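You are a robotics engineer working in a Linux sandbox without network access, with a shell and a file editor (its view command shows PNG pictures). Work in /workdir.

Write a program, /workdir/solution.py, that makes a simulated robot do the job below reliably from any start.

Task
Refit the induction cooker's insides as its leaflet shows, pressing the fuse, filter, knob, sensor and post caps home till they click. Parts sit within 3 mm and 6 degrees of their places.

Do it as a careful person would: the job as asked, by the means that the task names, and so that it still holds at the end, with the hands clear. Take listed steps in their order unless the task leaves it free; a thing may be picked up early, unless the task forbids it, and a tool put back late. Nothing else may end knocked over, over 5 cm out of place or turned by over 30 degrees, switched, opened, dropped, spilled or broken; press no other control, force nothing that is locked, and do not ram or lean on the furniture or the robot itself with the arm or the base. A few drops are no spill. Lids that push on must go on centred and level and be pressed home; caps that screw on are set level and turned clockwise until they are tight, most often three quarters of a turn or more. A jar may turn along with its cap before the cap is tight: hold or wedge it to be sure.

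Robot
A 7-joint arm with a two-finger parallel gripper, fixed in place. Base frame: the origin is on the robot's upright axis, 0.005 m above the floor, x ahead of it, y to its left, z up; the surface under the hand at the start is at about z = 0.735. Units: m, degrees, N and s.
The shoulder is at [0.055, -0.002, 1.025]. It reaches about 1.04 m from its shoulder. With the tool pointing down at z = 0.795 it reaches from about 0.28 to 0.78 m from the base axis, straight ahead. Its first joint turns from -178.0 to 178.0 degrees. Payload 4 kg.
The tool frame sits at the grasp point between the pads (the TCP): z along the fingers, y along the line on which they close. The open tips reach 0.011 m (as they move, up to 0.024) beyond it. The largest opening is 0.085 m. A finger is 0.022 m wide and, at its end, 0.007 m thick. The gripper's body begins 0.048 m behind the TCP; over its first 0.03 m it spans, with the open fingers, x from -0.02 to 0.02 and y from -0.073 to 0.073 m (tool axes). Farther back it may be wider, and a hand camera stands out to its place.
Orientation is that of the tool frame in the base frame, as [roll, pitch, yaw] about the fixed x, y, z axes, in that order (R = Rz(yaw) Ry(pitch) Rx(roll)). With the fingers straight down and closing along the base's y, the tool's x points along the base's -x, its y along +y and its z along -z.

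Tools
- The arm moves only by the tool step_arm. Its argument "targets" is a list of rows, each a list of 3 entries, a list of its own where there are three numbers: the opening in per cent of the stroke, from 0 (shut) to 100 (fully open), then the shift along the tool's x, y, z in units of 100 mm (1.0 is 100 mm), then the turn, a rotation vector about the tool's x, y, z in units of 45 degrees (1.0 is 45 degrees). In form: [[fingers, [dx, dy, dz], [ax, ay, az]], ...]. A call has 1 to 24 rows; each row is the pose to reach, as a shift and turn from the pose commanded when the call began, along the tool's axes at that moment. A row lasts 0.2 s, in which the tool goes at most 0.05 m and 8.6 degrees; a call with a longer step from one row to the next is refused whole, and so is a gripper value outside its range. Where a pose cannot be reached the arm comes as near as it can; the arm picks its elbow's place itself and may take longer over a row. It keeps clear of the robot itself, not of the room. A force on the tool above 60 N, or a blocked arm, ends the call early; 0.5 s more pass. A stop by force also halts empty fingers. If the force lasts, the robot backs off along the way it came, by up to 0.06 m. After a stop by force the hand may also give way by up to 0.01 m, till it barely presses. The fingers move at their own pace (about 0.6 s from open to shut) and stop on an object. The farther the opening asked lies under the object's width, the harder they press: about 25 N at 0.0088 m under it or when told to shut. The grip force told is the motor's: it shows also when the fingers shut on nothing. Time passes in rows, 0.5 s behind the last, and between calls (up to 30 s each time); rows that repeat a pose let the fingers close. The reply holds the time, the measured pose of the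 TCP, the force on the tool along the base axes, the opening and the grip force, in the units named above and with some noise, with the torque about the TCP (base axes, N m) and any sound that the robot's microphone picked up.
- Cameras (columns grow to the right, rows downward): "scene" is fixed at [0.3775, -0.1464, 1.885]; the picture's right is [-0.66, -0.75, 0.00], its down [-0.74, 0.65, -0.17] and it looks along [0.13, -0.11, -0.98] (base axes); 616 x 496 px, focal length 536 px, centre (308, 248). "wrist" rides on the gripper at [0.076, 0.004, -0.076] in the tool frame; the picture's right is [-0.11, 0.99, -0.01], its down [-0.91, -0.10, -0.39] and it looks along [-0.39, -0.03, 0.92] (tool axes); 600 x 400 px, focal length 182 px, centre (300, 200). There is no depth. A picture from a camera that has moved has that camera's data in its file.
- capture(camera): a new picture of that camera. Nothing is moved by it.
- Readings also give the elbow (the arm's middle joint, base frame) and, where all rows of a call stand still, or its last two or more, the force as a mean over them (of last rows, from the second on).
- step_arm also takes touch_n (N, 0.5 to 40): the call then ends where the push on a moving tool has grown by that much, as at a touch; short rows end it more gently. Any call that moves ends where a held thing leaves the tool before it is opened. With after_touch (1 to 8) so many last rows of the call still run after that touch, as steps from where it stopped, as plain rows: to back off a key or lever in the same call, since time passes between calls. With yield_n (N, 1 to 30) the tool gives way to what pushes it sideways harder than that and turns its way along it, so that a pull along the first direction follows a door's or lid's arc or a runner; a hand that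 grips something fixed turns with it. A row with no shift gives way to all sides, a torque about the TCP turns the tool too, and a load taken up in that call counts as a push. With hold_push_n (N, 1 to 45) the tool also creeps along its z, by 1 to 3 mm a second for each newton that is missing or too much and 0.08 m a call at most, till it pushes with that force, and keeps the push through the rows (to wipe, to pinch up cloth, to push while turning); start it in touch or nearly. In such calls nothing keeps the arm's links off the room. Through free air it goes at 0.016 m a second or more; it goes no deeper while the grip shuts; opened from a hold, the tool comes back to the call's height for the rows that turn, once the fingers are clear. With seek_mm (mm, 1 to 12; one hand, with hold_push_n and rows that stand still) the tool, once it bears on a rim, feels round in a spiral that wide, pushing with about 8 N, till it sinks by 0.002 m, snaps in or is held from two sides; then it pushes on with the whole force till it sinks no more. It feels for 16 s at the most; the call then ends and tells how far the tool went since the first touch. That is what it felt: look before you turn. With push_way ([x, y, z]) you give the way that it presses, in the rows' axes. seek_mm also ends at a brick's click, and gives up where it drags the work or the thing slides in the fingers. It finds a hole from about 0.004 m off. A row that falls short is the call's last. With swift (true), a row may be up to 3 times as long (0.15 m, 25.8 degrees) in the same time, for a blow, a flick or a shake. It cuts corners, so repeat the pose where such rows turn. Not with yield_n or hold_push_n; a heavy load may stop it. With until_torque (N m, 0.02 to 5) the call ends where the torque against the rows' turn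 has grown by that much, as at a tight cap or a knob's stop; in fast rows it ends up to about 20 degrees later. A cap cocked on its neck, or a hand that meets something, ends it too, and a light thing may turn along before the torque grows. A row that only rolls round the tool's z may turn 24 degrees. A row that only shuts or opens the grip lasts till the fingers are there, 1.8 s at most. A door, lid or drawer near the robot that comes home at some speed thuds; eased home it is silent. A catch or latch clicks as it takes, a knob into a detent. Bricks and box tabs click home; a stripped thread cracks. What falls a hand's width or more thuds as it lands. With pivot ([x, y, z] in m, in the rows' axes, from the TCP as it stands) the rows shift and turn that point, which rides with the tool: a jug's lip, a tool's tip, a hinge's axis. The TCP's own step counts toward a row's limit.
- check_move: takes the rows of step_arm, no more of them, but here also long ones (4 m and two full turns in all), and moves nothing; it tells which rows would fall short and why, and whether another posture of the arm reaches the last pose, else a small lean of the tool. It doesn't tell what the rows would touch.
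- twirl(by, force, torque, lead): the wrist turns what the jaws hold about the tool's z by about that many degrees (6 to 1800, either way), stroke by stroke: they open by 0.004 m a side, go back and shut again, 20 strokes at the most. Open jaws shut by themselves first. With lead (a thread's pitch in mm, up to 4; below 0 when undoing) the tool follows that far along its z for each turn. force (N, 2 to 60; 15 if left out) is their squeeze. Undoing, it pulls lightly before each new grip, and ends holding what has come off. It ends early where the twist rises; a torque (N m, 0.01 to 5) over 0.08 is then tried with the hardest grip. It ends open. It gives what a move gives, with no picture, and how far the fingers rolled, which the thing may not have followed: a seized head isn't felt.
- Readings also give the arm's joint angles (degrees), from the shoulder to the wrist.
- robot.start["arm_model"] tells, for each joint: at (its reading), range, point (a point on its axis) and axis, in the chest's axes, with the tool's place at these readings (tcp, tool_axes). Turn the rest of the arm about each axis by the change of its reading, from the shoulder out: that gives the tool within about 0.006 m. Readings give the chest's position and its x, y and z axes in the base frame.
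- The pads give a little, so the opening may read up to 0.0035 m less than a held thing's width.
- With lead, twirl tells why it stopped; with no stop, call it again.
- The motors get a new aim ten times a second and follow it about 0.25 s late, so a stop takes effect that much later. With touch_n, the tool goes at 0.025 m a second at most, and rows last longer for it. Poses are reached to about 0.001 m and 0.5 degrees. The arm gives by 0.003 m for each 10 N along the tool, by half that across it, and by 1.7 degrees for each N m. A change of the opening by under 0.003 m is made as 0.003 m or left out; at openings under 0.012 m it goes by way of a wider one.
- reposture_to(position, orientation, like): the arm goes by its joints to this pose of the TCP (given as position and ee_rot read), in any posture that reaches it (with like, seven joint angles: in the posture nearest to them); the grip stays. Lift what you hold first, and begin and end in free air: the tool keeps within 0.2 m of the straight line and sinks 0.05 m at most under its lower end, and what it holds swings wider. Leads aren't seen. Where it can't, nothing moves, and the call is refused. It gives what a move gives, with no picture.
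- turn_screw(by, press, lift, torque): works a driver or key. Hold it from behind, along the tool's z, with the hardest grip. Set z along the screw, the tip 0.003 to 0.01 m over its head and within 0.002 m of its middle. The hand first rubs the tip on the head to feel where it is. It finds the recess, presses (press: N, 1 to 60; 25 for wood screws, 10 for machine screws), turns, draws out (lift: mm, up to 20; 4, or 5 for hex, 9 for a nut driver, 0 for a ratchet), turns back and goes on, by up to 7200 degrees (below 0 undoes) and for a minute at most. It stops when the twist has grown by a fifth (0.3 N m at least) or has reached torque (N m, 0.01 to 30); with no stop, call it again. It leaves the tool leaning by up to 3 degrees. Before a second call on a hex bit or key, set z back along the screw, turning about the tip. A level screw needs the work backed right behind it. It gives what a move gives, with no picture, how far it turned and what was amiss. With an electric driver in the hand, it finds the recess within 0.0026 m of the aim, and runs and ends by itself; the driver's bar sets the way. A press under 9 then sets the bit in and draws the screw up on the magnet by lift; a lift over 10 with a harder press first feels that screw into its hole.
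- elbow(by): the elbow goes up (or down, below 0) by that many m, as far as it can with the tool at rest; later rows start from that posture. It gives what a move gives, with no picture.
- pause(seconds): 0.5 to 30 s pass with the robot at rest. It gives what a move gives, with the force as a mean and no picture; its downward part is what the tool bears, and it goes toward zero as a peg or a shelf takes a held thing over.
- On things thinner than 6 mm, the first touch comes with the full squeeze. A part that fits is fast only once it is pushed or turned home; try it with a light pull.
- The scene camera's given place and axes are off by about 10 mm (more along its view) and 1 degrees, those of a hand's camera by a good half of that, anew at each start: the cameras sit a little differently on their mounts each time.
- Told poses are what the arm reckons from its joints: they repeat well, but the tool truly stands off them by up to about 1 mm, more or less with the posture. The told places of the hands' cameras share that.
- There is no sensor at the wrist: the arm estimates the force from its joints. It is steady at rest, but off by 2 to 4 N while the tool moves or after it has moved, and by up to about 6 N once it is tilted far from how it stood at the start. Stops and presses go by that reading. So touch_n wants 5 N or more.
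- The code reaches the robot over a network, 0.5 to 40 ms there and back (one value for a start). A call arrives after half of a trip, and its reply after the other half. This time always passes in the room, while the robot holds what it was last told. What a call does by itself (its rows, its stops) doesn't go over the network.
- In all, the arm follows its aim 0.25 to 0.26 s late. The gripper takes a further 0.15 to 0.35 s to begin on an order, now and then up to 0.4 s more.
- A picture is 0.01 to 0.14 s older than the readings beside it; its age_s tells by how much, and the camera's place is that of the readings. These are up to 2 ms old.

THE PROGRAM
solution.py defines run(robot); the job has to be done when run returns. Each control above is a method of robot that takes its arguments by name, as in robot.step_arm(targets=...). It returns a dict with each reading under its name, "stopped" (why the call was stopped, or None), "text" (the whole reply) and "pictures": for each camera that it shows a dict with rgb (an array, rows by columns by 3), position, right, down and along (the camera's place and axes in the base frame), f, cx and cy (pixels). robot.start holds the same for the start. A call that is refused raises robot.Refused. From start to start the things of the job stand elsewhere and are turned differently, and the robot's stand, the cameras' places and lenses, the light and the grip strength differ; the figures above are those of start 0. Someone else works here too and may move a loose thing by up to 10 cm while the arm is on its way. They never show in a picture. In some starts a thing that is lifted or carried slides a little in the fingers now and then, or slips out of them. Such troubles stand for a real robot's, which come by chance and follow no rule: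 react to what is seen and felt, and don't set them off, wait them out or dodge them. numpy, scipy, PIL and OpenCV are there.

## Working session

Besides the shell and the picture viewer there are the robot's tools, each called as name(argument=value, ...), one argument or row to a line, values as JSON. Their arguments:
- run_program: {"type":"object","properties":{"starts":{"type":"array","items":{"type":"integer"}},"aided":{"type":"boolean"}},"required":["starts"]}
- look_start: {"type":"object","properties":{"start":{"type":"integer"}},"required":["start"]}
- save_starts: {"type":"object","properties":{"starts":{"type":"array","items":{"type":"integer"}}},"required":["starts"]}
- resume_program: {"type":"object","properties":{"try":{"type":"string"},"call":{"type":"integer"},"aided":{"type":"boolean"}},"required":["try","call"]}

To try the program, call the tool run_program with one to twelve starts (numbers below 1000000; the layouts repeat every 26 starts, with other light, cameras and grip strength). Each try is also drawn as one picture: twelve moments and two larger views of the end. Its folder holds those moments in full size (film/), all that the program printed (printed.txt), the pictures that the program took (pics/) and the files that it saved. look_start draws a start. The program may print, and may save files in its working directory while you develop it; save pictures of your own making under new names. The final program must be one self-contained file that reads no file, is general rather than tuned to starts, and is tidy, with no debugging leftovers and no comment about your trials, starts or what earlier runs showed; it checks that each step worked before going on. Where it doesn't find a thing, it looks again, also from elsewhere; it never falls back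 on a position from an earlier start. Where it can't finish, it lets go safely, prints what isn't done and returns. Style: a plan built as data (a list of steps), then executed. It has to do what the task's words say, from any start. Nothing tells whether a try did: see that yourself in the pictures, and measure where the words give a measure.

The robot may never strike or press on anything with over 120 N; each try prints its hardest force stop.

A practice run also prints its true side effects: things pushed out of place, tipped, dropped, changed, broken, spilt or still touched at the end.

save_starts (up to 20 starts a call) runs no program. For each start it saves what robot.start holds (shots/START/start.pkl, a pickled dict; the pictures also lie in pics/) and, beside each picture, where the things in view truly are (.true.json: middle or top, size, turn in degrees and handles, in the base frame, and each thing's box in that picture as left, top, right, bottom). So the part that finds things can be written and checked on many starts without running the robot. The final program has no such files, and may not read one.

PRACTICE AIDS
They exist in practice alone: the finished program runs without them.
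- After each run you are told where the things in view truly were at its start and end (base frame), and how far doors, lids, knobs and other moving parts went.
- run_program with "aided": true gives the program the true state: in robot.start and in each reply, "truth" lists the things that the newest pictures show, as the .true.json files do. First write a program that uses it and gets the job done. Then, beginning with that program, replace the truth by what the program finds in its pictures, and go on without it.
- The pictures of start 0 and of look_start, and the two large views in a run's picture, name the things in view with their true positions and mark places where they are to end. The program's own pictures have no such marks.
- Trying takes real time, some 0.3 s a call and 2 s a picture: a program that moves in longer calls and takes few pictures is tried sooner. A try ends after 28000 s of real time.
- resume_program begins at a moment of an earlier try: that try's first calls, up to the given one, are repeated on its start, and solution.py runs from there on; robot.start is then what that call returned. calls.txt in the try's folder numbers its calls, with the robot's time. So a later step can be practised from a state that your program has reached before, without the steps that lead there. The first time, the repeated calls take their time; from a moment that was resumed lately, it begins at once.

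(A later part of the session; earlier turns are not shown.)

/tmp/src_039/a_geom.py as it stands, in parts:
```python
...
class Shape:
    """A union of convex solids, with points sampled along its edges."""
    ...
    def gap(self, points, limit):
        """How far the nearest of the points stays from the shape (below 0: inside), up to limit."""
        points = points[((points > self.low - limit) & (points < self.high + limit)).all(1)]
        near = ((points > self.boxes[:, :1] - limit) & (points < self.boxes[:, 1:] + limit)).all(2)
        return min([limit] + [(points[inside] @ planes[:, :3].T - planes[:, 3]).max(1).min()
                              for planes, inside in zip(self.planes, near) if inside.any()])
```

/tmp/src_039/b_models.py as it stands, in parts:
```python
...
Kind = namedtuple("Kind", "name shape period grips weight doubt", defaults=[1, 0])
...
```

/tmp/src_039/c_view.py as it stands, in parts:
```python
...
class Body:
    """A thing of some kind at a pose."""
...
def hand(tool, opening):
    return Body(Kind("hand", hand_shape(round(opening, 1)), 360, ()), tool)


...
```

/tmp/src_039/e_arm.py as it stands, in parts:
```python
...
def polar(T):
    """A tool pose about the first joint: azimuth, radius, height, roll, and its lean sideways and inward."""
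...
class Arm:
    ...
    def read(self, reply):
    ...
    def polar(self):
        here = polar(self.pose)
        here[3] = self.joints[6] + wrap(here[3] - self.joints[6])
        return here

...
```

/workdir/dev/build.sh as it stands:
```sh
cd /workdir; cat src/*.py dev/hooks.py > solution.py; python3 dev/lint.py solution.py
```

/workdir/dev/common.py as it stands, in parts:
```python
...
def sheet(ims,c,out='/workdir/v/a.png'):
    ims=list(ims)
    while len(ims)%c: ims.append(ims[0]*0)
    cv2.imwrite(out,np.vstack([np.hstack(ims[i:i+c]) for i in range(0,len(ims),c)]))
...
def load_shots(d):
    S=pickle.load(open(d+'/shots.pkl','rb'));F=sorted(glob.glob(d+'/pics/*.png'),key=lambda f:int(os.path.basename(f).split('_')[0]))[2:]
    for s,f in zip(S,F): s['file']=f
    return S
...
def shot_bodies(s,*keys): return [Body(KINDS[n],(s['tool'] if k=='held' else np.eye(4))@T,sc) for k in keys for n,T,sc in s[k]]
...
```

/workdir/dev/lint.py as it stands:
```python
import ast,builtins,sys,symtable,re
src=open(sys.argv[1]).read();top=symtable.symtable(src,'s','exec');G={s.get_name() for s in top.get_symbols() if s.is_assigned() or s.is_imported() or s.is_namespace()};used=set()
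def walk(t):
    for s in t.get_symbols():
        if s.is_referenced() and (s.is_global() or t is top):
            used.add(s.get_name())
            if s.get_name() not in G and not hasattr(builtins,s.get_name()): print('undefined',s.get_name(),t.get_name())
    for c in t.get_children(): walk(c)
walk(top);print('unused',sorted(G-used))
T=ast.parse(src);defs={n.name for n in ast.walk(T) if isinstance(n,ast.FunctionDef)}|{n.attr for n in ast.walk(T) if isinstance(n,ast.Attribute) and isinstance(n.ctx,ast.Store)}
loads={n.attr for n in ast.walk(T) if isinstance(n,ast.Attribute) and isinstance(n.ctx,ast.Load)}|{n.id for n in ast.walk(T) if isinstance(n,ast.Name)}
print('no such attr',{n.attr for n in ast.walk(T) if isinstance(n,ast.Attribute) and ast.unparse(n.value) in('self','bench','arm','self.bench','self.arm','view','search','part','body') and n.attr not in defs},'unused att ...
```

View /workdir/v/final_mishaps.png

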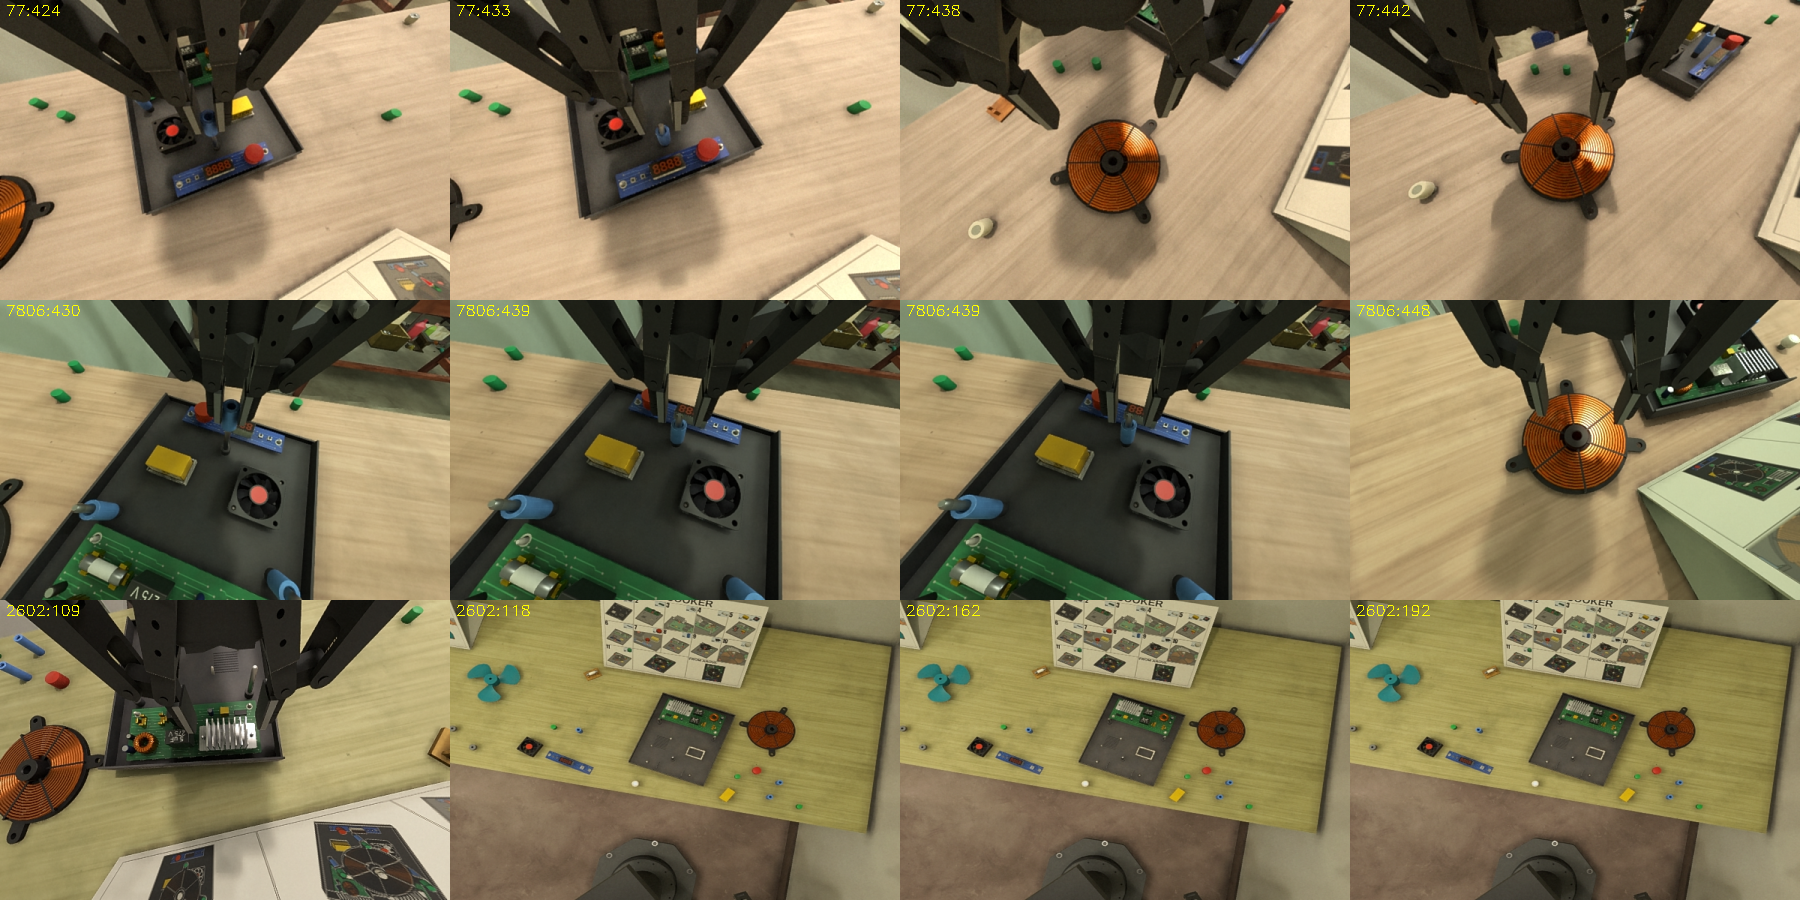

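```bash
cd /workdir && cat > /tmp/t5.py <<'E'
import glob,cv2,json,numpy as np
ims=[]
for n in (77,7806):
    F=sorted((int(f.split('/')[-1].split('_')[0]),f) for f in glob.glob(f'runs/039_start{n}/pics/*wrist.png'))
    P=np.array([json.load(open(f[:-3]+'json'))['position'] for _,f in F]);D=np.linalg.norm(np.diff(P,axis=0),axis=1)
    ks=[k for k in range(9,len(D)-6) if (D[k:k+6]>.06).all()];k=ks[0];print(n,[F[j][0] for j in ks])
    for c,f in (F[k-1],F[k],F[k+3]):
        im=cv2.resize(cv2.imread(f)[::-1,::-1],(420,280),interpolation=cv2.INTER_AREA);cv2.putText(im,f'{n}:{c}',(5,15),0,.5,(0,255,255));ims.append(im)
cv2.imwrite('v/final_drops.png',np.vstack([np.hstack(ims[i:i+3]) for i in (0,3)]))
E
python3 /tmp/t5.py; cp solution.py /tmp/solution_039.py; sh dev/build.sh
```

```text
77 [468]
7806 [474]
unused ['NAMES']
no such attr set() unused attr {'__getattr__'}
```

View /workdir/v/final_drops.png

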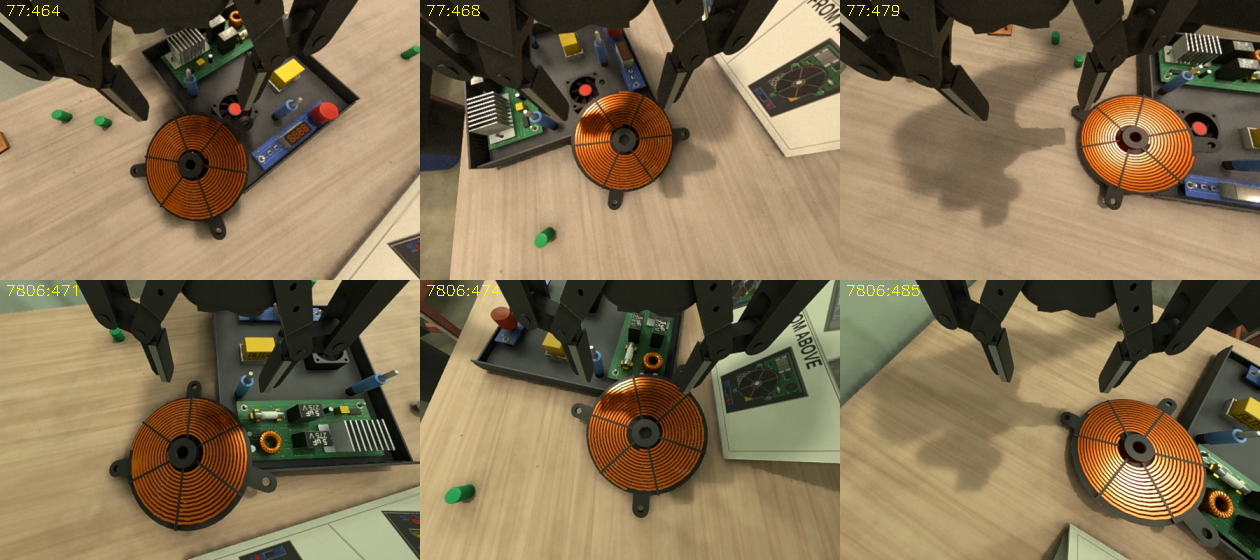

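run_program(
  starts=[2602],
  aided=true,
)

```text
start 2602: the program ran to its end; ended at 1501 s after 1021 calls; force stops 0; side effects: none; picture: runs/040_start2602/film.png
truly, at the start (base frame, m): cooker chassis middle [0.409, -0.522, 0.779], turned -149.0 degrees; power board middle [0.681, -0.389, 0.763], turned -146.0 degrees; heat sink middle [0.541, -0.353, 0.762], turned -136.0 degrees; cooling fan middle [0.661, -0.154, 0.759], turned 110.0 degrees; display board middle [0.547, -0.211, 0.759], turned -153.0 degrees; induction coil middle [0.284, -0.743, 0.759], turned 127.0 degrees; blue sleeve middle [0.097, -0.59, 0.763], turned -160.0 degrees; blue sleeve middle [0.618, -0.302, 0.763], turned 84.0 degrees; blue sleeve middle [0.118, -0.643, 0.763], turned 155.0 degrees; ceramic fuse middle [0.772, -0.458, 0.762], turned -102.0 degrees; mains filter middle [0.177, -0.5, 0.761], turned -76.0 degrees; red dial knob middle [0.189, -0.622, 0.757], turned 174.0 degrees; heat sensor middle [0.368, -0.318, 0.759], turned 7.0 degrees; green post cap middle [0.207, -0.564, 0.757], turned -4.0 degrees; green post cap middle [0.02, -0.637, 0.757], turned 137.0 degrees; green post cap middle [0.678, -0.249, 0.757], turned -94.0 degrees
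truly, at the end (base frame, m): cooker chassis middle [0.409, -0.522, 0.779], turned -149.0 degrees; power board middle [0.452, -0.594, 0.777], turned -149.0 degrees; heat sink middle [0.502, -0.582, 0.778], turned -149.0 degrees; cooling fan middle [0.438, -0.466, 0.766], turned 30.0 degrees; display board middle [0.351, -0.425, 0.773], turned -150.0 degrees; induction coil middle [0.407, -0.518, 0.803], turned -149.0 degrees; blue sleeve middle [0.352, -0.593, 0.781], turned -127.0 degrees; blue sleeve middle [0.369, -0.454, 0.781], turned 173.0 degrees; ceramic fuse middle [0.397, -0.609, 0.775], turned -149.0 degrees; mains filter middle [0.346, -0.52, 0.769], turned -149.0 degrees; red dial knob middle [0.314, -0.447, 0.78], turned 97.0 degrees; heat sensor middle [0.414, -0.529, 0.813], turned -4.0 degrees; green post cap middle [0.352, -0.592, 0.807], turned -63.0 degrees; green post cap middle [0.369, -0.454, 0.807], turned 167.0 degrees; green post cap middle [0.498, -0.506, 0.807], turned -60.0 degrees
Mishap: the arm fell short (stopped in row 2: the held thing left the tool; the commanded pose is now the measured one).
Mishap: the arm fell short (stopped in row 1: the held thing left the tool; the commanded pose is now the measured one).
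Mishap: the fuse did not click.
Mishap: the fuse does not go into its seat.
Mishap: the fuse does not lie as it was seen.
All parts are fitted.
```

```bash
cd /workdir && awk '/===== fuse/,/===== filter/' runs/040_start2602/log.txt | grep -v ' cooker \|touch_n\|hold inf' | sed 's/np.float64(\([0-9]*\)[0-9.]*)/\1/g; s/array//g; s/  */ /g' | cut -c1-130 | head -48; for r in runs/029_start28 runs/037_start54; do echo $r; awk '/===== fuse/,/===== filter/' $r/log.txt | grep -v ' cooker \|touch_n\|hold inf\| track' | sed 's/np.float64(\([0-9]*\)[0-9.]*)/\1/g; s/array//g; s/  */ /g' | cut -c1-130 | head -8; done; grep -h leaflet runs/040_start2602/log.txt runs/029_start28/log.txt runs/037_start54/log.txt
```

```text
[91 36] ===== fuse
[96 36] inspect [1.52 0.85 0.66] [ 3.78 1.21 -4.04] [ 0. -0. 1.] 
[96 37] hold 162.640 14 ((9, 19, 30), ([-32.53, 838.04, 784.67, -73.99, -22.66, -26.08]))
[99 37] track [ 772.45 -457.88 761.87] 0.815
[102 37] track [ 772.35 -457.99 762.28] 0.659
[105 37] track [ 771.65 -458.73 764.48] 0.652
[106 37] width 9.200 9.273
[114 37] held -0.740 1.906 0.465 0.568 9.200 (([ 0.88, -0.76, -3.15]), 40)
[117 37] held -0.034 1.872 0.443 0.568 9.200 (([ 1.07, -0. , -3.1 ]), 40)
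[121 38] lowered [ 0.49 -0.27 6.67] 0.600
[122 38] pressed 16 [ 398.9 -604. 803. ] [-0.3 1.6 17.1]
[123 38] pressed 26 [ 398.4 -603.7 801.9] [-0.8 0.9 27.8]
[127 38] held -1.888 2.439 0.493 0.568 8.800 (([ 1.08, -0.16, -4.13]), 38)
[131 38] lowered [-0.23 0.31 5.69] 1.500
[132 38] pressed 16 [ 398.1 -603.5 802.4] [-1.3 0.3 16.9]
[133 38] pressed 26 [ 397.7 -603.2 802.3] [-1.8 1.1 28.2]
[137 38] held 0.281 0.738 0.494 0.568 8.800 (([ 1.45, -0.18, -3.43]), 38)
[141 38] lowered [-0.14 -0.22 6.71] 1.100
[142 38] pressed 16 [ 397.6 -604.5 802.9] [-1.8 0.9 15.8]
[143 38] pressed 26 [ 397.4 -604.3 802.8] [-2.4 2. 26.9]
[147 38] held -0.835 0.689 0.579 0.568 8.800 (([ 1.75, -0.07, -3.67]), 37)
[151 38] lowered [-0.92 -0.83 6.15] 1.300
[152 38] pressed 16 [ 398.8 -603.9 802.9] [-3. -0.4 15.5]
[153 38] pressed 26 [ 398.6 -603.6 802.8] [-3.2 0.1 25.7]
[157 38] held -0.061 0.108 0.553 0.568 8.400 (([ 1.53, -0.33, -3.55]), 37)
[161 38] lowered [-0.19 0.71 6.54] 1.100
[162 38] pressed 16 [ 398.9 -603.9 803.4] [-2.1 2.1 15.6]
[163 38] pressed 26 [ 398.9 -603.6 803.1] [-2.7 1.8 27. ]
[167 39] held -0.229 0.126 0.526 0.568 8.400 (([ 1.89, -0.32, -4.1 ]), 37)
[171 39] lowered [-0.3 -0.56 6.48] 1.300
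[172 39] pressed 16 [ 397.8 -603.3 803.2] [-0.5 2.1 16. ]
[173 39] pressed 26 [ 397.7 -602.9 803.2] [-1.5 2. 26.7]
[177 39] held 0.729 2.216 0.561 0.568 8.400 (([ 1.11, -0.57, -4.59]), 37)
[178 39] >> step_arm {} stopped in row 2: the held thing left the tool; the commanded pose is now the measured one {}
[178 39] TROUBLE the arm fell short (stopped in row 2: the held thing left the tool; the commanded pose is now the measured one)
[180 39] >> step_arm {} stopped in row 1: the held thing left the tool; the commanded pose is now the measured one {}
[180 39] TROUBLE the arm fell short (stopped in row 1: the held thing left the tool; the commanded pose is now the measured one)
[185 39] seated [ 1.08 0.08 -1.02] 2.038 0.816 0.798 0.771
[185 39] pressing 20.985
[191 39] lowered [ 0.2 -0.44 2.63] 0.900
[192 39] pressed 16 [ 397.7 -609.3 805.2] [-1. 0.9 16.9]
[193 39] pressed 26 [ 397.9 -609.1 805.2] [-1.1 1.3 27.3]
[194 39] pressed 33 [ 397.7 -608.9 805. ] [-1.9 2.4 36.4]
[195 39] >> step_arm {'hold_push_n': 39} stopped in row 7: the arm was blocked; the commanded pose is now the measured one {}
[195 39] pressed 39 [ 398. -609.3 805.7] [-2.8 2.3 -0.5]
[196 39] >> step_arm {'hold_push_n': 45} stopped in row 7: the arm was blocked; the commanded pose is now the measured one {}
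[196 39] pressed 45 [ 397.4 -608.3 805.6] [-4.3 4.6 2.9]
[197 39] >> step_arm {'hold_push_n': 45} stopped in row 7: the arm was blocked; the commanded pose is now the measured one {}
runs/029_start28
[92 38] ===== fuse
[97 39] inspect [1.38 0.82 0.56] [ 0.92 -0.49 -4.04] [ 0. -0. 1.] 
[97 39] hold 162.099 14 ((9, 19, 30), ([-32.53, 837.72, 784.32, -73.78, -22.56, -26.17]))
[107 39] width 9.100 9.269
[115 40] held -0.546 0.655 0.485 0.493 9.100 (([ 0.07, -0.2 , -0.4 ]), 10)
[118 40] held 0.365 0.761 0.402 0.493 9.100 (([ 0.39, -0.02, -0.59]), 10)
[122 40] lowered [-0.34 -0.02 3.54] -0.600
[123 40] >> step_arm {'hold_push_n': 14} None {'heard': 'snap'}
runs/037_start54
[91 38] ===== fuse
[96 38] inspect [1.31 0.76 0.55] [ 1.1 2.81 -4.03] [ 0. -0. 1.] 
[96 39] hold 163.046 14 ((9, 19, 30), ([-32.57, 837.84, 785.27, -74.46, -22.87, -25.9 ]))
[106 39] width 9.200 9.248
[114 39] held -1.118 2.318 0.561 0.536 9.200 
[117 39] held -0.139 0.501 0.456 0.536 9.200 
[121 39] lowered [ 0.41 -0.2 5.18] -1.100
[122 39] pressed 16 [ 398.9 -603.5 801.4] [ 1.4 0.1 17. ]
[3 7] leaflet [0.75 0.34] [ 668.48 -695.88  875.71] 1.040
[24 15] leaflet [0.76 0.33] [ 663.21 -698.19  885.5 ] 1.040
[3 8] leaflet [0.7  0.41] [ 639.09 -688.12  875.71] 1.040
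[24 16] leaflet [0.68 0.36] [ 666.59 -697.53  885.16] 1.040
[3 8] leaflet [0.58 0.37] [ 662.3  -714.7   875.71] 1.040
[24 17] leaflet [0.61 0.41] [ 661.3  -697.68  886.13] 1.040
```

```bash
cd /workdir && for d in runs/03[78]_*; do awk '/===== fuse/,/===== filter/' $d/log.txt | tr -d '[]' | awk -v d=${d:14} 'BEGIN{printf "%s:", d} / track /{if(!z)z=$6; printf " %.1f", $6-z} / lowered /{printf " L%.1f", $6} / pressed /{printf " p%s", $4} END{printf " | "}'; done; echo; awk '/===== fuse/,/===== filter/' runs/040_start2602/log.txt | grep -v ' cooker \|touch_n\|hold inf\|pressed\|blocked' | sed 's/np.float64(\([0-9]*\)[0-9.]*)/\1/g; s/array//g; s/  */ /g' | cut -c1-110 | tail -n +28 | head -60
```

```text
52: 0.0 -0.7 -3.3 L2.5 p16 p26 L-0.2 p16 p26 L2.2 p16 p26 L2.0 p16 p26 L2.6 p16 p26 L2.1 p16 p26 L8.6 p16 p26 L8.5 p16 p26 | 53: 0.0 0.0 0.0 L4.9 p16 | 54: 0.0 -0.8 0.7 L5.2 p16 p26 L4.4 p16 p26 L4.7 p16 p26 L4.3 p16 p26 L4.2 p16 p26 L4.5 p16 p26 L4.5 p16 p26 | 55: 0.0 -0.0 -0.0 L4.6 p16 | 56: 0.0 0.0 -0.0 L5.7 p16 p26 L5.5 p16 p26 L5.7 p16 | 57: 0.0 0.0 -0.0 L5.0 p16 | 58: 0.0 -0.0 -0.0 L2.9 | 59: 0.0 0.0 0.0 L-1.4 p16 | 60: 0.0 0.0 0.0 L0.9 | 61: 0.0 0.0 0.0 L4.5 p16 | 62: 0.0 -0.0 -0.0 L2.3 p16 | 63: 0.0 0.0 0.0 L4.8 p16 | 64: 0.0 0.0 0.0 L5.3 p16 p26 | 65: 0.0 -0.0 -0.0 L5.5 p16 | 66: 0.0 0.0 0.0 L0.7 | 67: 0.0 -0.0 0.0 L4.9 p16 | 68: 0.0 0.0 0.0 L2.6 p16 | 69: 0.0 0.0 0.0 L4.3 p16 | 70: 0.0 -0.0 -0.0 L5.7 p16 | 71: 0.0 0.0 -0.0 L3.7 p16 | 72: 0.0 0.0 0.0 L5.2 p16 | 73: 0.0 0.0 0.0 L5.1 p16 | 74: 0.0 0.0 0.0 L0.5 | 75: 0.0 0.0 0.0 L3.9 p16 | 
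[191 39] lowered [ 0.2 -0.44 2.63] 0.900
[203 39] lowered [ 0. -0.24 2.63] -0.600
[210 39] TROUBLE the fuse did not click
[224 43] inspect [1.38 0.82 0.77] [0.97 0.19 2.01] [0.14 0.05 0.99] (([0.24, 0.17, 0.71]), 30)
[237 45] examine [1.42 0.82 0.78] [ 0.12 -0.03 0.99] (([0.47, 0.3 , 0.14]), 30)
[237 48] hold 123.266 14 ((9, 19, 30), ([-60.68, 696.28, 800.66, -88.97, -23.11, -2.06]))
[242 48] track [ 398.35 -609.5 777.35] 0.832
[245 48] track [ 398.54 -609.41 776.67] 0.802
[248 48] track [ 398.53 -609.43 776.89] 0.792
[249 48] width 9.200 9.273
[256 48] held -2.060 2.937 0.647 0.598 9.200 (([-0.22, 0.01, -1.01]), 27)
[259 48] held -1.258 0.958 0.648 0.598 9.200 (([ 0.22, 0.17, -0.61]), 27)
[263 48] lowered [-0.42 -1.5 13.44] -2.300
[271 48] held 0.657 0.889 0.613 0.598 9.200 (([-0.18, -0.08, 0.04]), 27)
[275 48] lowered [ 0.44 -0.33 12.91] -4.000
[283 48] held -0.211 0.151 0.666 0.598 9.200 (([-0.02, 0.26, 0.58]), 22)
[287 49] lowered [ 0.66 -0.62 12.26] -3.900
[296 49] held 0.877 2.077 0.582 0.598 9.200 (([0.36, 0.42, 0.08]), 22)
[300 49] lowered [ 0.41 -0.33 12.38] -2.900
[309 49] held 1.439 2.445 0.585 0.598 9.200 (([ 0.71, -0.12, 0.24]), 22)
[313 49] lowered [ 0.15 -1.06 11.92] -3.000
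[321 49] held -0.256 0.125 0.613 0.598 9.200 (([ 0.15, -0.2 , -0.19]), 22)
[325 49] lowered [-0.1 -0.53 12.19] -2.100
[333 49] held -0.026 0.392 0.628 0.598 9.200 (([ 0.07, -0.01, -0.24]), 22)
[337 49] lowered [-0.24 -1.01 12.22] -2.700
[345 49] held -1.068 0.589 0.619 0.598 9.200 (([ 0.18, 0.42, -0.24]), 22)
[349 49] lowered [-0.04 -0.44 11.55] -2.400
[356 50] TROUBLE the fuse does not go into its seat
[361 52] aside [-35.71 560.73 777.23 5.71 2.94 -29.43] [ 0. -0. 1.]
[367 52] lowered [-0.22 -0.83 1.87] 0.400
[373 52] seated [-0.72 -0.24 2.57] 3.970 0.323 0.508 0.415
[376 52] seated [-0.35 -0.08 0.64] 1.033 0.380 0.466 0.462
[389 56] inspect [1.5 0.79 0.72] [-0.53 -0.03 0. ] [ 0. -0. 1.] (([-0.47, 0.03, 0.54]), 30)
[402 57] examine [1.4 0.77 0.73] [-0. -0.28 0.96] (([-0.46, 0.12, -0.2 ]), 30)
[402 58] hold 121.784 14 ((9, 19, 30), ([-35.67, 559.67, 778.45, 4.76, 0.53, -30.08]))
[406 58] track [ 519.39 -329.82 752.87] 0.698
[409 58] track [ 518.28 -329.5 744.19] 0.036
[409 58] TROUBLE the fuse does not lie as it was seen
[414 59] seated [-0.76 -0.13 3.49] 5.891 0.335 0.389 0.412
[417 59] seated [-0.43 0.02 0.77] 1.315 0.407 0.427 0.423
[429 63] inspect [1.59 0.81 0.78] [ 66.52 -72.49 10.27] [0. 0. 1.] (([-0.8 , -0.01, 0.54]), 74)
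[442 64] examine [1.5 0.79 0.71] [-0. -0. 1.] (([-0.55, -0.28, 0.52]), 74)
[442 65] hold 116.892 14 ((9, 19, 30), ([-37.51, 654.72, 777.75, 7.19, 3.75, -29.76]))
[446 65] track [ 584.48 -401.62 754.48] 0.718
[449 65] track [ 584.27 -401.86 754.48] 0.696
[452 65] track [ 584.26 -401.78 754.48] 0.758
[453 65] width 9.200 9.273
[461 66] held -1.912 0.563 0.548 0.536 9.200 (([ 0.01, -0.19, 0.07]), 84)
[464 66] held 0.644 1.402 0.483 0.536 9.200 (([-0.12, 0.1 , 0. ]), 84)
[468 66] lowered [-1.27 -0.41 11. ] -3.300
[477 66] held -0.224 6.223 0.564 0.536 9.200 (([0.09, 0.45, 0.36]), 73)
[481 66] lowered [0.37 0.33 3.43] -2.300
[491 66] held 0.981 5.139 0.497 0.536 9.200 (([-0.06, 0.1 , 0.75]), 70)
[495 66] lowered [0.17 0.06 9.05] 1.300
[505 66] held 0.575 6.223 0.565 0.536 9.200 (([-0.18, 1.07, 1.53]), 68)
[509 66] lowered [-0.03 0.44 3.76] 2.700
[519 67] held 0.422 5.985 0.492 0.536 9.200 (([0.58, 0.35, 1.77]), 68)
[523 67] lowered [0.06 0.65 2.29] 2.000
[533 67] held 0.649 6.046 0.612 0.536 9.200 (([-0.46, 0.29, 2.43]), 67)
[537 67] lowered [ 0.55 -1.08 0.69] -3.100
```

```bash
cd /workdir && awk '/===== fuse/,/===== filter/' runs/040_start2602/log.txt | awk '{split($1,x,"["); if ((x[2]>=260 && x[2]<=292)||(x[2]>=465)) print}' | grep -v ' cooker \|touch_n\|hold inf\| held' | sed 's/np.float64(\([0-9]*\)[0-9.]*)/\1/g; s/array//g; s/  */ /g' | cut -c1-80 | grep -v "pressed \(26\|39\)\|blocked" | head -50; for c in 121 262 265 467; do grep "^$c " runs/040_start2602/joints.txt; done; awk '/===== fuse/,/===== filter/' runs/037_start56/log.txt | grep 'hold [0-9]\|held'| sed 's/np.float64(\([0-9]*\)[0-9.]*)/\1/g; s/array//g; s/  */ /g'
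```

```text
[263 48] lowered [-0.42 -1.5 13.44] -2.300
[264 48] pressed 16 [ 399.2 -604.6 808.3] [ 1.4 -3.7 15.8]
[266 48] pressed 33 [ 399. -604.1 808.1] [ 0.7 -2.9 33.6]
[268 48] pressed 45 [ 400.2 -604.2 808.7] [0.8 1.8 1.6]
[275 48] lowered [ 0.44 -0.33 12.91] -4.000
[276 48] pressed 16 [ 399.7 -603.1 809.6] [ 1.5 0.5 16.9]
[278 48] pressed 33 [ 399.5 -602.2 809.4] [ 0.5 -0.1 35.4]
[280 48] pressed 45 [ 400.4 -602.5 808.7] [0.3 2.7 0.2]
[287 49] lowered [ 0.66 -0.62 12.26] -3.900
[288 49] pressed 16 [ 398.6 -603.9 809.1] [ 0. 1.1 16.6]
[290 49] pressed 33 [ 398.5 -603.2 808.9] [ 0.2 0.8 35.7]
[292 49] pressed 45 [ 398.8 -602.5 808.4] [-1.1 2.6 43.9]
[468 66] lowered [-1.27 -0.41 11. ] -3.300
[469 66] pressed 16 [ 398.4 -602.8 807.7] [-3.2 0.4 16.9]
[471 66] pressed 33 [ 398. -602.6 805.6] [-2.9 -1.2 35.2]
[473 66] pressed 45 [ 398.8 -600.5 799.7] [-2.2 4. 40.1]
[474 66] pressed 45 [ 399.9 -600. 799.6] [-2.4 4.9 1.7]
[481 66] lowered [0.37 0.33 3.43] -2.300
[482 66] pressed 16 [ 399.8 -602. 799.9] [ 0. 3.3 17. ]
[484 66] pressed 33 [ 399.5 -601.5 799.8] [-0.3 2.3 35.5]
[486 66] pressed 45 [ 399.6 -601.4 799.6] [-1.5 4.1 1. ]
[487 66] pressed 45 [ 399.3 -600.8 799. ] [-2.2 3.8 43.9]
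[495 66] lowered [0.17 0.06 9.05] 1.300
[496 66] pressed 16 [ 398.8 -603.6 805.1] [ 0.8 1.1 16.8]
[498 66] pressed 33 [ 398.5 -603.2 804.8] [ 2. -0.5 35. ]
[500 66] pressed 45 [ 399.2 -603.3 804. ] [-1.2 1.3 43. ]
[501 66] pressed 45 [ 400.2 -603.7 803.9] [-0.9 2.8 2.4]
[509 66] lowered [-0.03 0.44 3.76] 2.700
[510 66] pressed 16 [ 400.2 -601.6 799.8] [-0.9 0.7 16.4]
[512 66] pressed 33 [ 399.9 -601.3 798.9] [-1.1 0.8 36.2]
[514 66] pressed 45 [ 400.3 -600.8 798.6] [-3.2 2.8 43.1]
[515 66] pressed 45 [ 400.4 -600.4 798.6] [-4.1 5.4 0.7]
[523 67] lowered [0.06 0.65 2.29] 2.000
[524 67] pressed 16 [ 400.4 -603. 797.7] [-0.8 2.5 17.8]
[526 67] pressed 33 [ 400.3 -602.6 797. ] [ 0.1 0.6 35.1]
[528 67] pressed 45 [ 400.7 -601.3 796.7] [-1.9 4.2 44.1]
[529 67] pressed 45 [ 401. -601.2 796.6] [-1.7 4.5 1.8]
[537 67] lowered [ 0.55 -1.08 0.69] -3.100
[538 67] pressed 16 [ 399.6 -602.8 796.8] [ 0.6 -2. 16.2]
[540 67] pressed 33 [ 399.5 -602. 796.6] [ 1.2 -2.8 33.9]
[542 67] pressed 45 [ 399.8 -602.1 794. ] [-1.4 4. 2.2]
[546 67] seated [ 0.23 0. -0.04] 1.054 0.861 0.776 0.742
[546 67] ===== filter
121 pause [-42.0, 63.5, 22.1, 52.8, 5.1, 60.5, -102.1] [0.3992, -0.6045, 0.8033]
262 step_arm [-35.1, 65.7, 33.3, 53.7, 1.2, 60.0, -103.9] [0.3992, -0.6051, 0.8103]
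265 step_arm [-34.2, 65.4, 33.9, 56.0, 1.3, 57.4, -104.8] [0.3991, -0.6043, 0.8082]
467 step_arm [-36.3, 65.1, 28.8, 54.0, 6.2, 59.9, -106.7] [0.4004, -0.6028, 0.8077]
[171 115] hold 89.496 14 ((10, 20, 36), ([-22.07, 522.21, 768.93, 68.07, 33.39, -13.45]))
[189 116] held 2.134 4.820 0.486 0.519 10.000 
[192 116] held 1.236 4.170 0.517 0.519 10.000 
[202 116] held 1.619 5.149 0.516 0.519 10.000 
[212 116] held -0.826 0.236 0.634 0.519 10.000 
```

```bash
cd /workdir && export OMP_NUM_THREADS=1 && cat > /tmp/t6.py <<'E'
exec(open('/workdir/dev/common.py').read())
d='runs/040_start2602';S={s['call']:s for s in load_shots(d)};ims=[]
for c,p in ((117,(398.9,-604,803)),(259,(399.2,-604.6,808.3)),(271,(399.7,-603.1,809.6)),(464,(398.4,-602.8,807.7)),(477,(399.8,-602,799.9))):
    s=S[c];T=s['tool'].copy();T[:3,3]=p;h=hand(T,s['opening']);held=shot_bodies(dict(s,tool=T),'held')[0]
    print(c,polar(T),'ty',T[2,1].round(2),[(b.kind.name,round(h.gap(b,20),1),round(held.gap(b,20),1)) for b in shot_bodies(s,'cooker','fixtures')])
    ch=shot_bodies(s,'cooker')[0]
    for k,so in enumerate(h.shape.solids):
        g=Body(Kind('x',Shape([so]),360,()),T).gap(ch,8)
        if g<6: print('    solid',k,round(g,1))
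    if c in (117,259,464): ims.append(cv2.resize(cv2.imread(s['file'])[::-1,::-1][:300,100:500],(560,420),interpolation=cv2.INTER_CUBIC))
sheet(ims,3,'/workdir/v/fuse_2602.png')
E
python3 /tmp/t6.py
```

```text
117 [-60.7  692.58 803.   -90.61 -22.88  -8.19] ty -0.14 [('chassis', np.float64(12.2), np.float64(9.2)), ('power board', np.float64(3.5), np.float64(1.3)), ('heat sink', 20, 20), ('leaflet', 20.0, 20), ('fuse rest', 20, 20)]
259 [-60.71 693.25 808.3  -91.33 -29.92  -9.86] ty -0.18 [('chassis', np.float64(15.8), np.float64(11.9)), ('power board', np.float64(7.2), np.float64(5.2)), ('heat sink', 20, 20), ('leaflet', 20.0, 20), ('fuse rest', 20, 20)]
271 [-60.61 692.19 809.6  -91.18 -29.48  -9.61] ty -0.17 [('chassis', np.float64(15.5), np.float64(12.5)), ('power board', np.float64(6.9), np.float64(6.3)), ('heat sink', 20, 20), ('leaflet', 20.0, 20), ('fuse rest', 20, 20)]
464 [-60.69 691.29 807.7  -91.57 -29.96  -9.64] ty -0.17 [('chassis', np.float64(14.4), np.float64(10.8)), ('power board', np.float64(6.8), np.float64(4.5)), ('heat sink', 20, 20), ('leaflet', 20.0, 20), ('fuse rest', 20, 20)]
477 [-60.56 691.28 799.9  -91.86 -29.92  -9.68] ty -0.18 [('chassis', np.float64(11.4), np.float64(7.9)), ('power board', np.float64(3.4), np.float64(-0.1)), ('heat sink', 20, 20), ('leaflet', 20.0, 20), ('fuse rest', 20, 20)]
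```

View /workdir/v/fuse_2602.png

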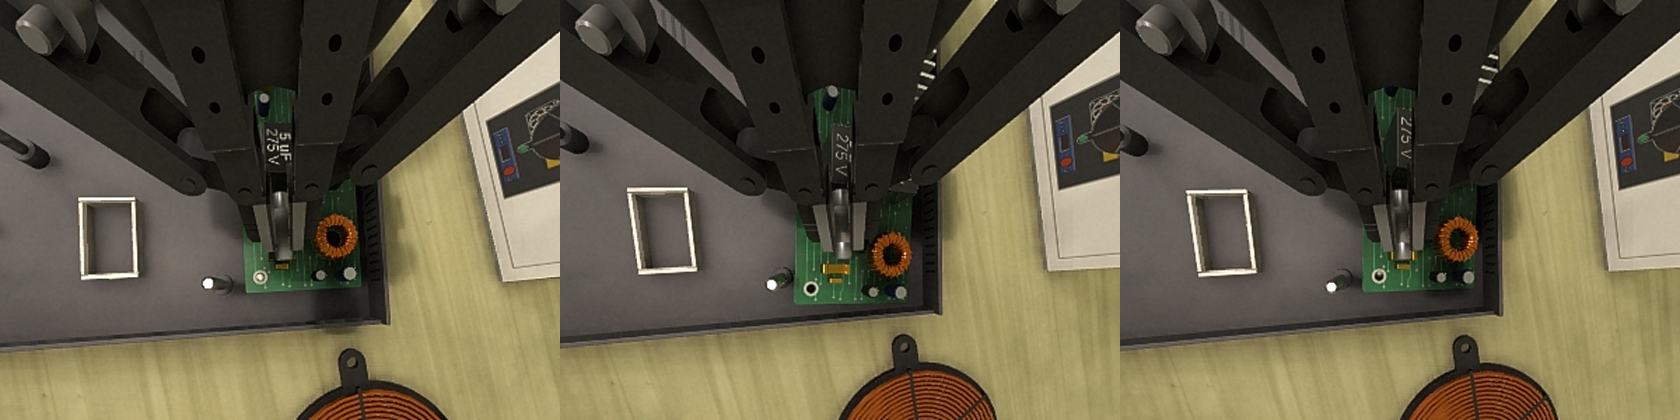

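```bash
cd /workdir && grep -E "^(117|178|262|349|467|541) " runs/040_start2602/calls.txt; ls runs/040_start2602/film; export OMP_NUM_THREADS=1; cat > /tmp/t7.py <<'E'
exec(open('/workdir/dev/common.py').read())
for d,cs in (('runs/040_start2602',(96,117,177,248,259,271,283,452,464,477,546)),('runs/029_start28',(118,))):
    S={s['call']:s for s in load_shots(d)}
    for c in cs:
        for o in S[c]['truth']:
            if o['name']=='ceramic fuse': print(c,{k:v for k,v in o.items() if k not in('name','box')})
E
python3 /tmp/t7.py
```

```text
117 193.4 s capture
178 276.9 s step_arm
262 438.9 s step_arm
349 563.1 s pause
467 779.6 s step_arm
541 897.6 s step_arm
00_0s.png
01_59s.png
02_109s.png
03_177s.png
04_274s.png
05_420s.png
06_578s.png
07_700s.png
08_866s.png
09_1071s.png
10_1253s.png
11_1501s.png
96 {'centre': [0.772, -0.458, 0.762], 'size': [0.037, 0.009, 0.009], 'yaw': -102.0, 'tilt': 0, 'foot_top_z': [0.758, 0.767]}
117 {'centre': [0.397, -0.609, 0.786], 'size': [0.037, 0.009, 0.009], 'yaw': -149.0, 'tilt': 40, 'foot_top_z': [0.778, 0.794]}
177 {'centre': [0.398, -0.609, 0.783], 'size': [0.037, 0.009, 0.009], 'yaw': -149.0, 'tilt': 37, 'foot_top_z': [0.775, 0.792]}
248 {'centre': [0.399, -0.609, 0.777], 'size': [0.037, 0.009, 0.009], 'yaw': -149.0, 'tilt': 30, 'foot_top_z': [0.768, 0.785]}
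259 {'centre': [0.396, -0.61, 0.788], 'size': [0.037, 0.009, 0.009], 'yaw': -150.0, 'tilt': 27, 'foot_top_z': [0.781, 0.795]}
271 {'centre': [0.396, -0.61, 0.787], 'size': [0.037, 0.009, 0.009], 'yaw': -149.0, 'tilt': 27, 'foot_top_z': [0.78, 0.794]}
283 {'centre': [0.396, -0.609, 0.788], 'size': [0.037, 0.009, 0.009], 'yaw': -149.0, 'tilt': 22, 'foot_top_z': [0.781, 0.794]}
452 {'centre': [0.584, -0.402, 0.755], 'size': [0.037, 0.009, 0.009], 'yaw': -30.0, 'tilt': 74, 'foot_top_z': [0.749, 0.761]}
464 {'centre': [0.396, -0.61, 0.788], 'size': [0.037, 0.009, 0.009], 'yaw': -150.0, 'tilt': 84, 'foot_top_z': [0.783, 0.793]}
477 {'centre': [0.396, -0.61, 0.787], 'size': [0.037, 0.009, 0.009], 'yaw': -149.0, 'tilt': 73, 'foot_top_z': [0.778, 0.796]}
546 {'centre': [0.397, -0.609, 0.775], 'size': [0.037, 0.009, 0.009], 'yaw': -149.0, 'tilt': 70, 'foot_top_z': [0.769, 0.781]}
118 {'centre': [0.397, -0.61, 0.788], 'size': [0.037, 0.009, 0.009], 'yaw': -148.0, 'tilt': 10, 'foot_top_z': [0.783, 0.794]}
```

```bash
cd /workdir && ls && cat dev/final.sh && wc -l src/*.py && grep -n "is_level" -r src
```

```text
dev
pics
runs
shots
solution.py
src
start0
v
cd /workdir; cat src/*.py | grep -v '^ *note(' > solution.py; python3 dev/lint.py solution.py; awk 'length>120{print FILENAME": "FNR": long"}' solution.py
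  171 src/a_geom.py
  208 src/b_models.py
  236 src/c_view.py
  312 src/d_find.py
  149 src/e_arm.py
  768 src/f_job.py
 1844 total
src/c_view.py:65:    def is_level(self):
src/c_view.py:71:        return (10, 10, 0.03, 0.01, 0.01, 0.01 if self.period == ROUND else 10) if self.is_level else ASKEW
src/f_job.py:123:        return (part.kind.doubt + 0.1 * (not part.is_level) + 0.04 * (1 - part.pose[:, 2] @ expected.pose[:, 2])
```

```bash
cd /workdir && sh dev/final.sh && cmp solution.py /tmp/solution_039.py && echo same; sed -n 1,140p src/c_view.py
```

```text
unused ['run']
no such attr set() unused attr {'__init__', 'run'}
same


# ---------------------------------------------------------------- pictures and edge fitting

def tone(rgb):
    """Log brightness (halved), red over green and blue over yellow; shade changes only the first."""
    r, g, b = np.moveaxis(np.log(np.maximum(np.float32(rgb), 0) + 12), -1, 0)
    return np.stack([(r + g + b) / 6, r - g, b - (r + g) / 2], -1)


TONES = tone(list(COLOURS.values()))
VAGUE = np.isin(list(COLOURS), ("metal", "hole"))
SIDE_SHADE, HOLE_SHADE = 0.27, 0.15
EDGE_NOISE = 0.5
ASKEW = (5, 5, 5, 15, 15, 15)


class Camera:
    """What is learnt about a camera: the shift and turn that correct its told place, and how it shows colours."""

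    def __init__(self):
        self.lens, self.tones = np.zeros(6), TONES.copy()


def sample(image, pixels, how=cv2.INTER_LINEAR):
    return cv2.remap(image, pixels.astype(np.float32), None, how)


class Body:
    """A thing of some kind at a pose."""

    def __init__(self, kind, where, scale=1.0):
        self.kind, self.shape, self.pose, self.scale = kind, kind.shape, where, scale

    @property
    def frame(self):
        return self.pose * [self.scale, self.scale, self.scale, 1]

    @property
    def middle(self):
        return apply(self.frame, self.shape.middle)

    @property
    def corners(self):
        return apply(self.frame, self.shape.corners)

    @property
    def radius(self):
        return norm(self.shape.high - self.shape.low) * self.scale / 2

    @property
    def foot(self):
        return np.r_[self.middle[:2], self.corners[:, 2].min()]

    @property
    def is_upright(self):
        return self.pose[2, 2] > 0.9

    @property
    def period(self):
        """The turn about the upright after which it looks the same."""
        return self.kind.period if abs(self.pose[2, 2]) > 0.9 else 360

    @property
    def is_level(self):
        return abs(self.pose[2, :3]).max() > 0.99999

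    @property
    def play(self):
        """The spread of its pose: on a level surface it can only shift and turn."""
        return (10, 10, 0.03, 0.01, 0.01, 0.01 if self.period == ROUND else 10) if self.is_level else ASKEW

    def posed(self, where):
        return Body(self.kind, where, self.scale)

    def cast(self, eye, rays):
        back = inv(self.frame)
        depth, solid, normal = self.shape.cast(apply(back, eye), rays @ back[:3, :3].T)
        colours = np.array([list(COLOURS).index(s.colour) for s in self.shape.solids])
        return depth, colours[solid], normal @ self.pose[:3, :3].T

    def gap(self, other, limit):
        """The room between two bodies (below 0: they overlap), up to limit."""
        apart = cdist(*(apply(b.frame, b.shape.centres) for b in (self, other)))
        if (apart > np.add.outer(self.shape.radii * self.scale, other.shape.radii * other.scale) + limit).all():
            return limit
        return min(a.shape.gap(apply(inv(a.frame) @ b.frame, b.shape.sparse), limit / a.scale) * a.scale
                   for a, b in ((self, other), (other, self)))

    def is_near(self, other, distance):
        return self.gap(other, distance + 1) < distance

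    def overlaps(self, other):
        core = Body(self.kind, self.pose @ pose(self.shape.middle * self.scale / 2), self.scale / 2)
        return core.gap(other, 0) < -0.4


def hand(tool, opening):
    return Body(Kind("hand", hand_shape(round(opening, 1)), 360, ()), tool)


class View:
    """A picture, with the hand as it stood if that is in it."""

    def __init__(self, picture, camera, gripper=None):
        self.rgb, self.lens, self.tones, self.hand = np.float32(picture["rgb"]), camera.lens, camera.tones, gripper
        axes = np.transpose([picture[name] for name in ("right", "down", "along")])
        self.told = pose(np.array(picture["position"]) * 1000, turn_of(axes))
        self.optics = np.array([picture["f"], picture["cx"] - 0.5, picture["cy"] - 0.5])

    def camera(self, lens=None):
        lens = self.lens if lens is None else lens
        f, cx, cy = self.optics
        return np.array([[f, 0, cx, 0], [0, f, cy, 0], [0, 0, 1, 0]]) @ inv(self.told @ pose(lens[:3], lens[3:6]))

    @property
    def eye(self):
        return apply(self.told, self.lens[:3])

    def rays(self, pixels, lens=None):
        return np.c_[pixels, np.ones(len(pixels))] @ inv(self.camera(lens)[:, :3]).T

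    def shows(self, pixels, margin=4):
        return ((pixels > margin) & (pixels < np.array(self.rgb.shape[1::-1]) - 1 - margin)).all(-1)

    def trace(self, pixels, bodies):
        """What the pixels would show of the bodies: depth, body's number, colour's number and normal."""
        rays, n = self.rays(pixels), len(pixels)
        depth, owner, colour, normal = np.full(n, 1e5), np.full(n, -1), np.zeros(n, int), np.zeros((n, 3))
        for k, body in enumerate(bodies):
            t, paint, face = body.cast(self.eye, rays)
            first = t < depth
            depth[first], owner[first], colour[first], normal[first] = t[first], k, paint[first], face[first]
        return depth, owner, colour, normal


class Outline:
    """The points on a body's edges that a view should show, with the change of colour expected across them."""

    def __init__(self, body, view, others=(), pitch=1.5):
```

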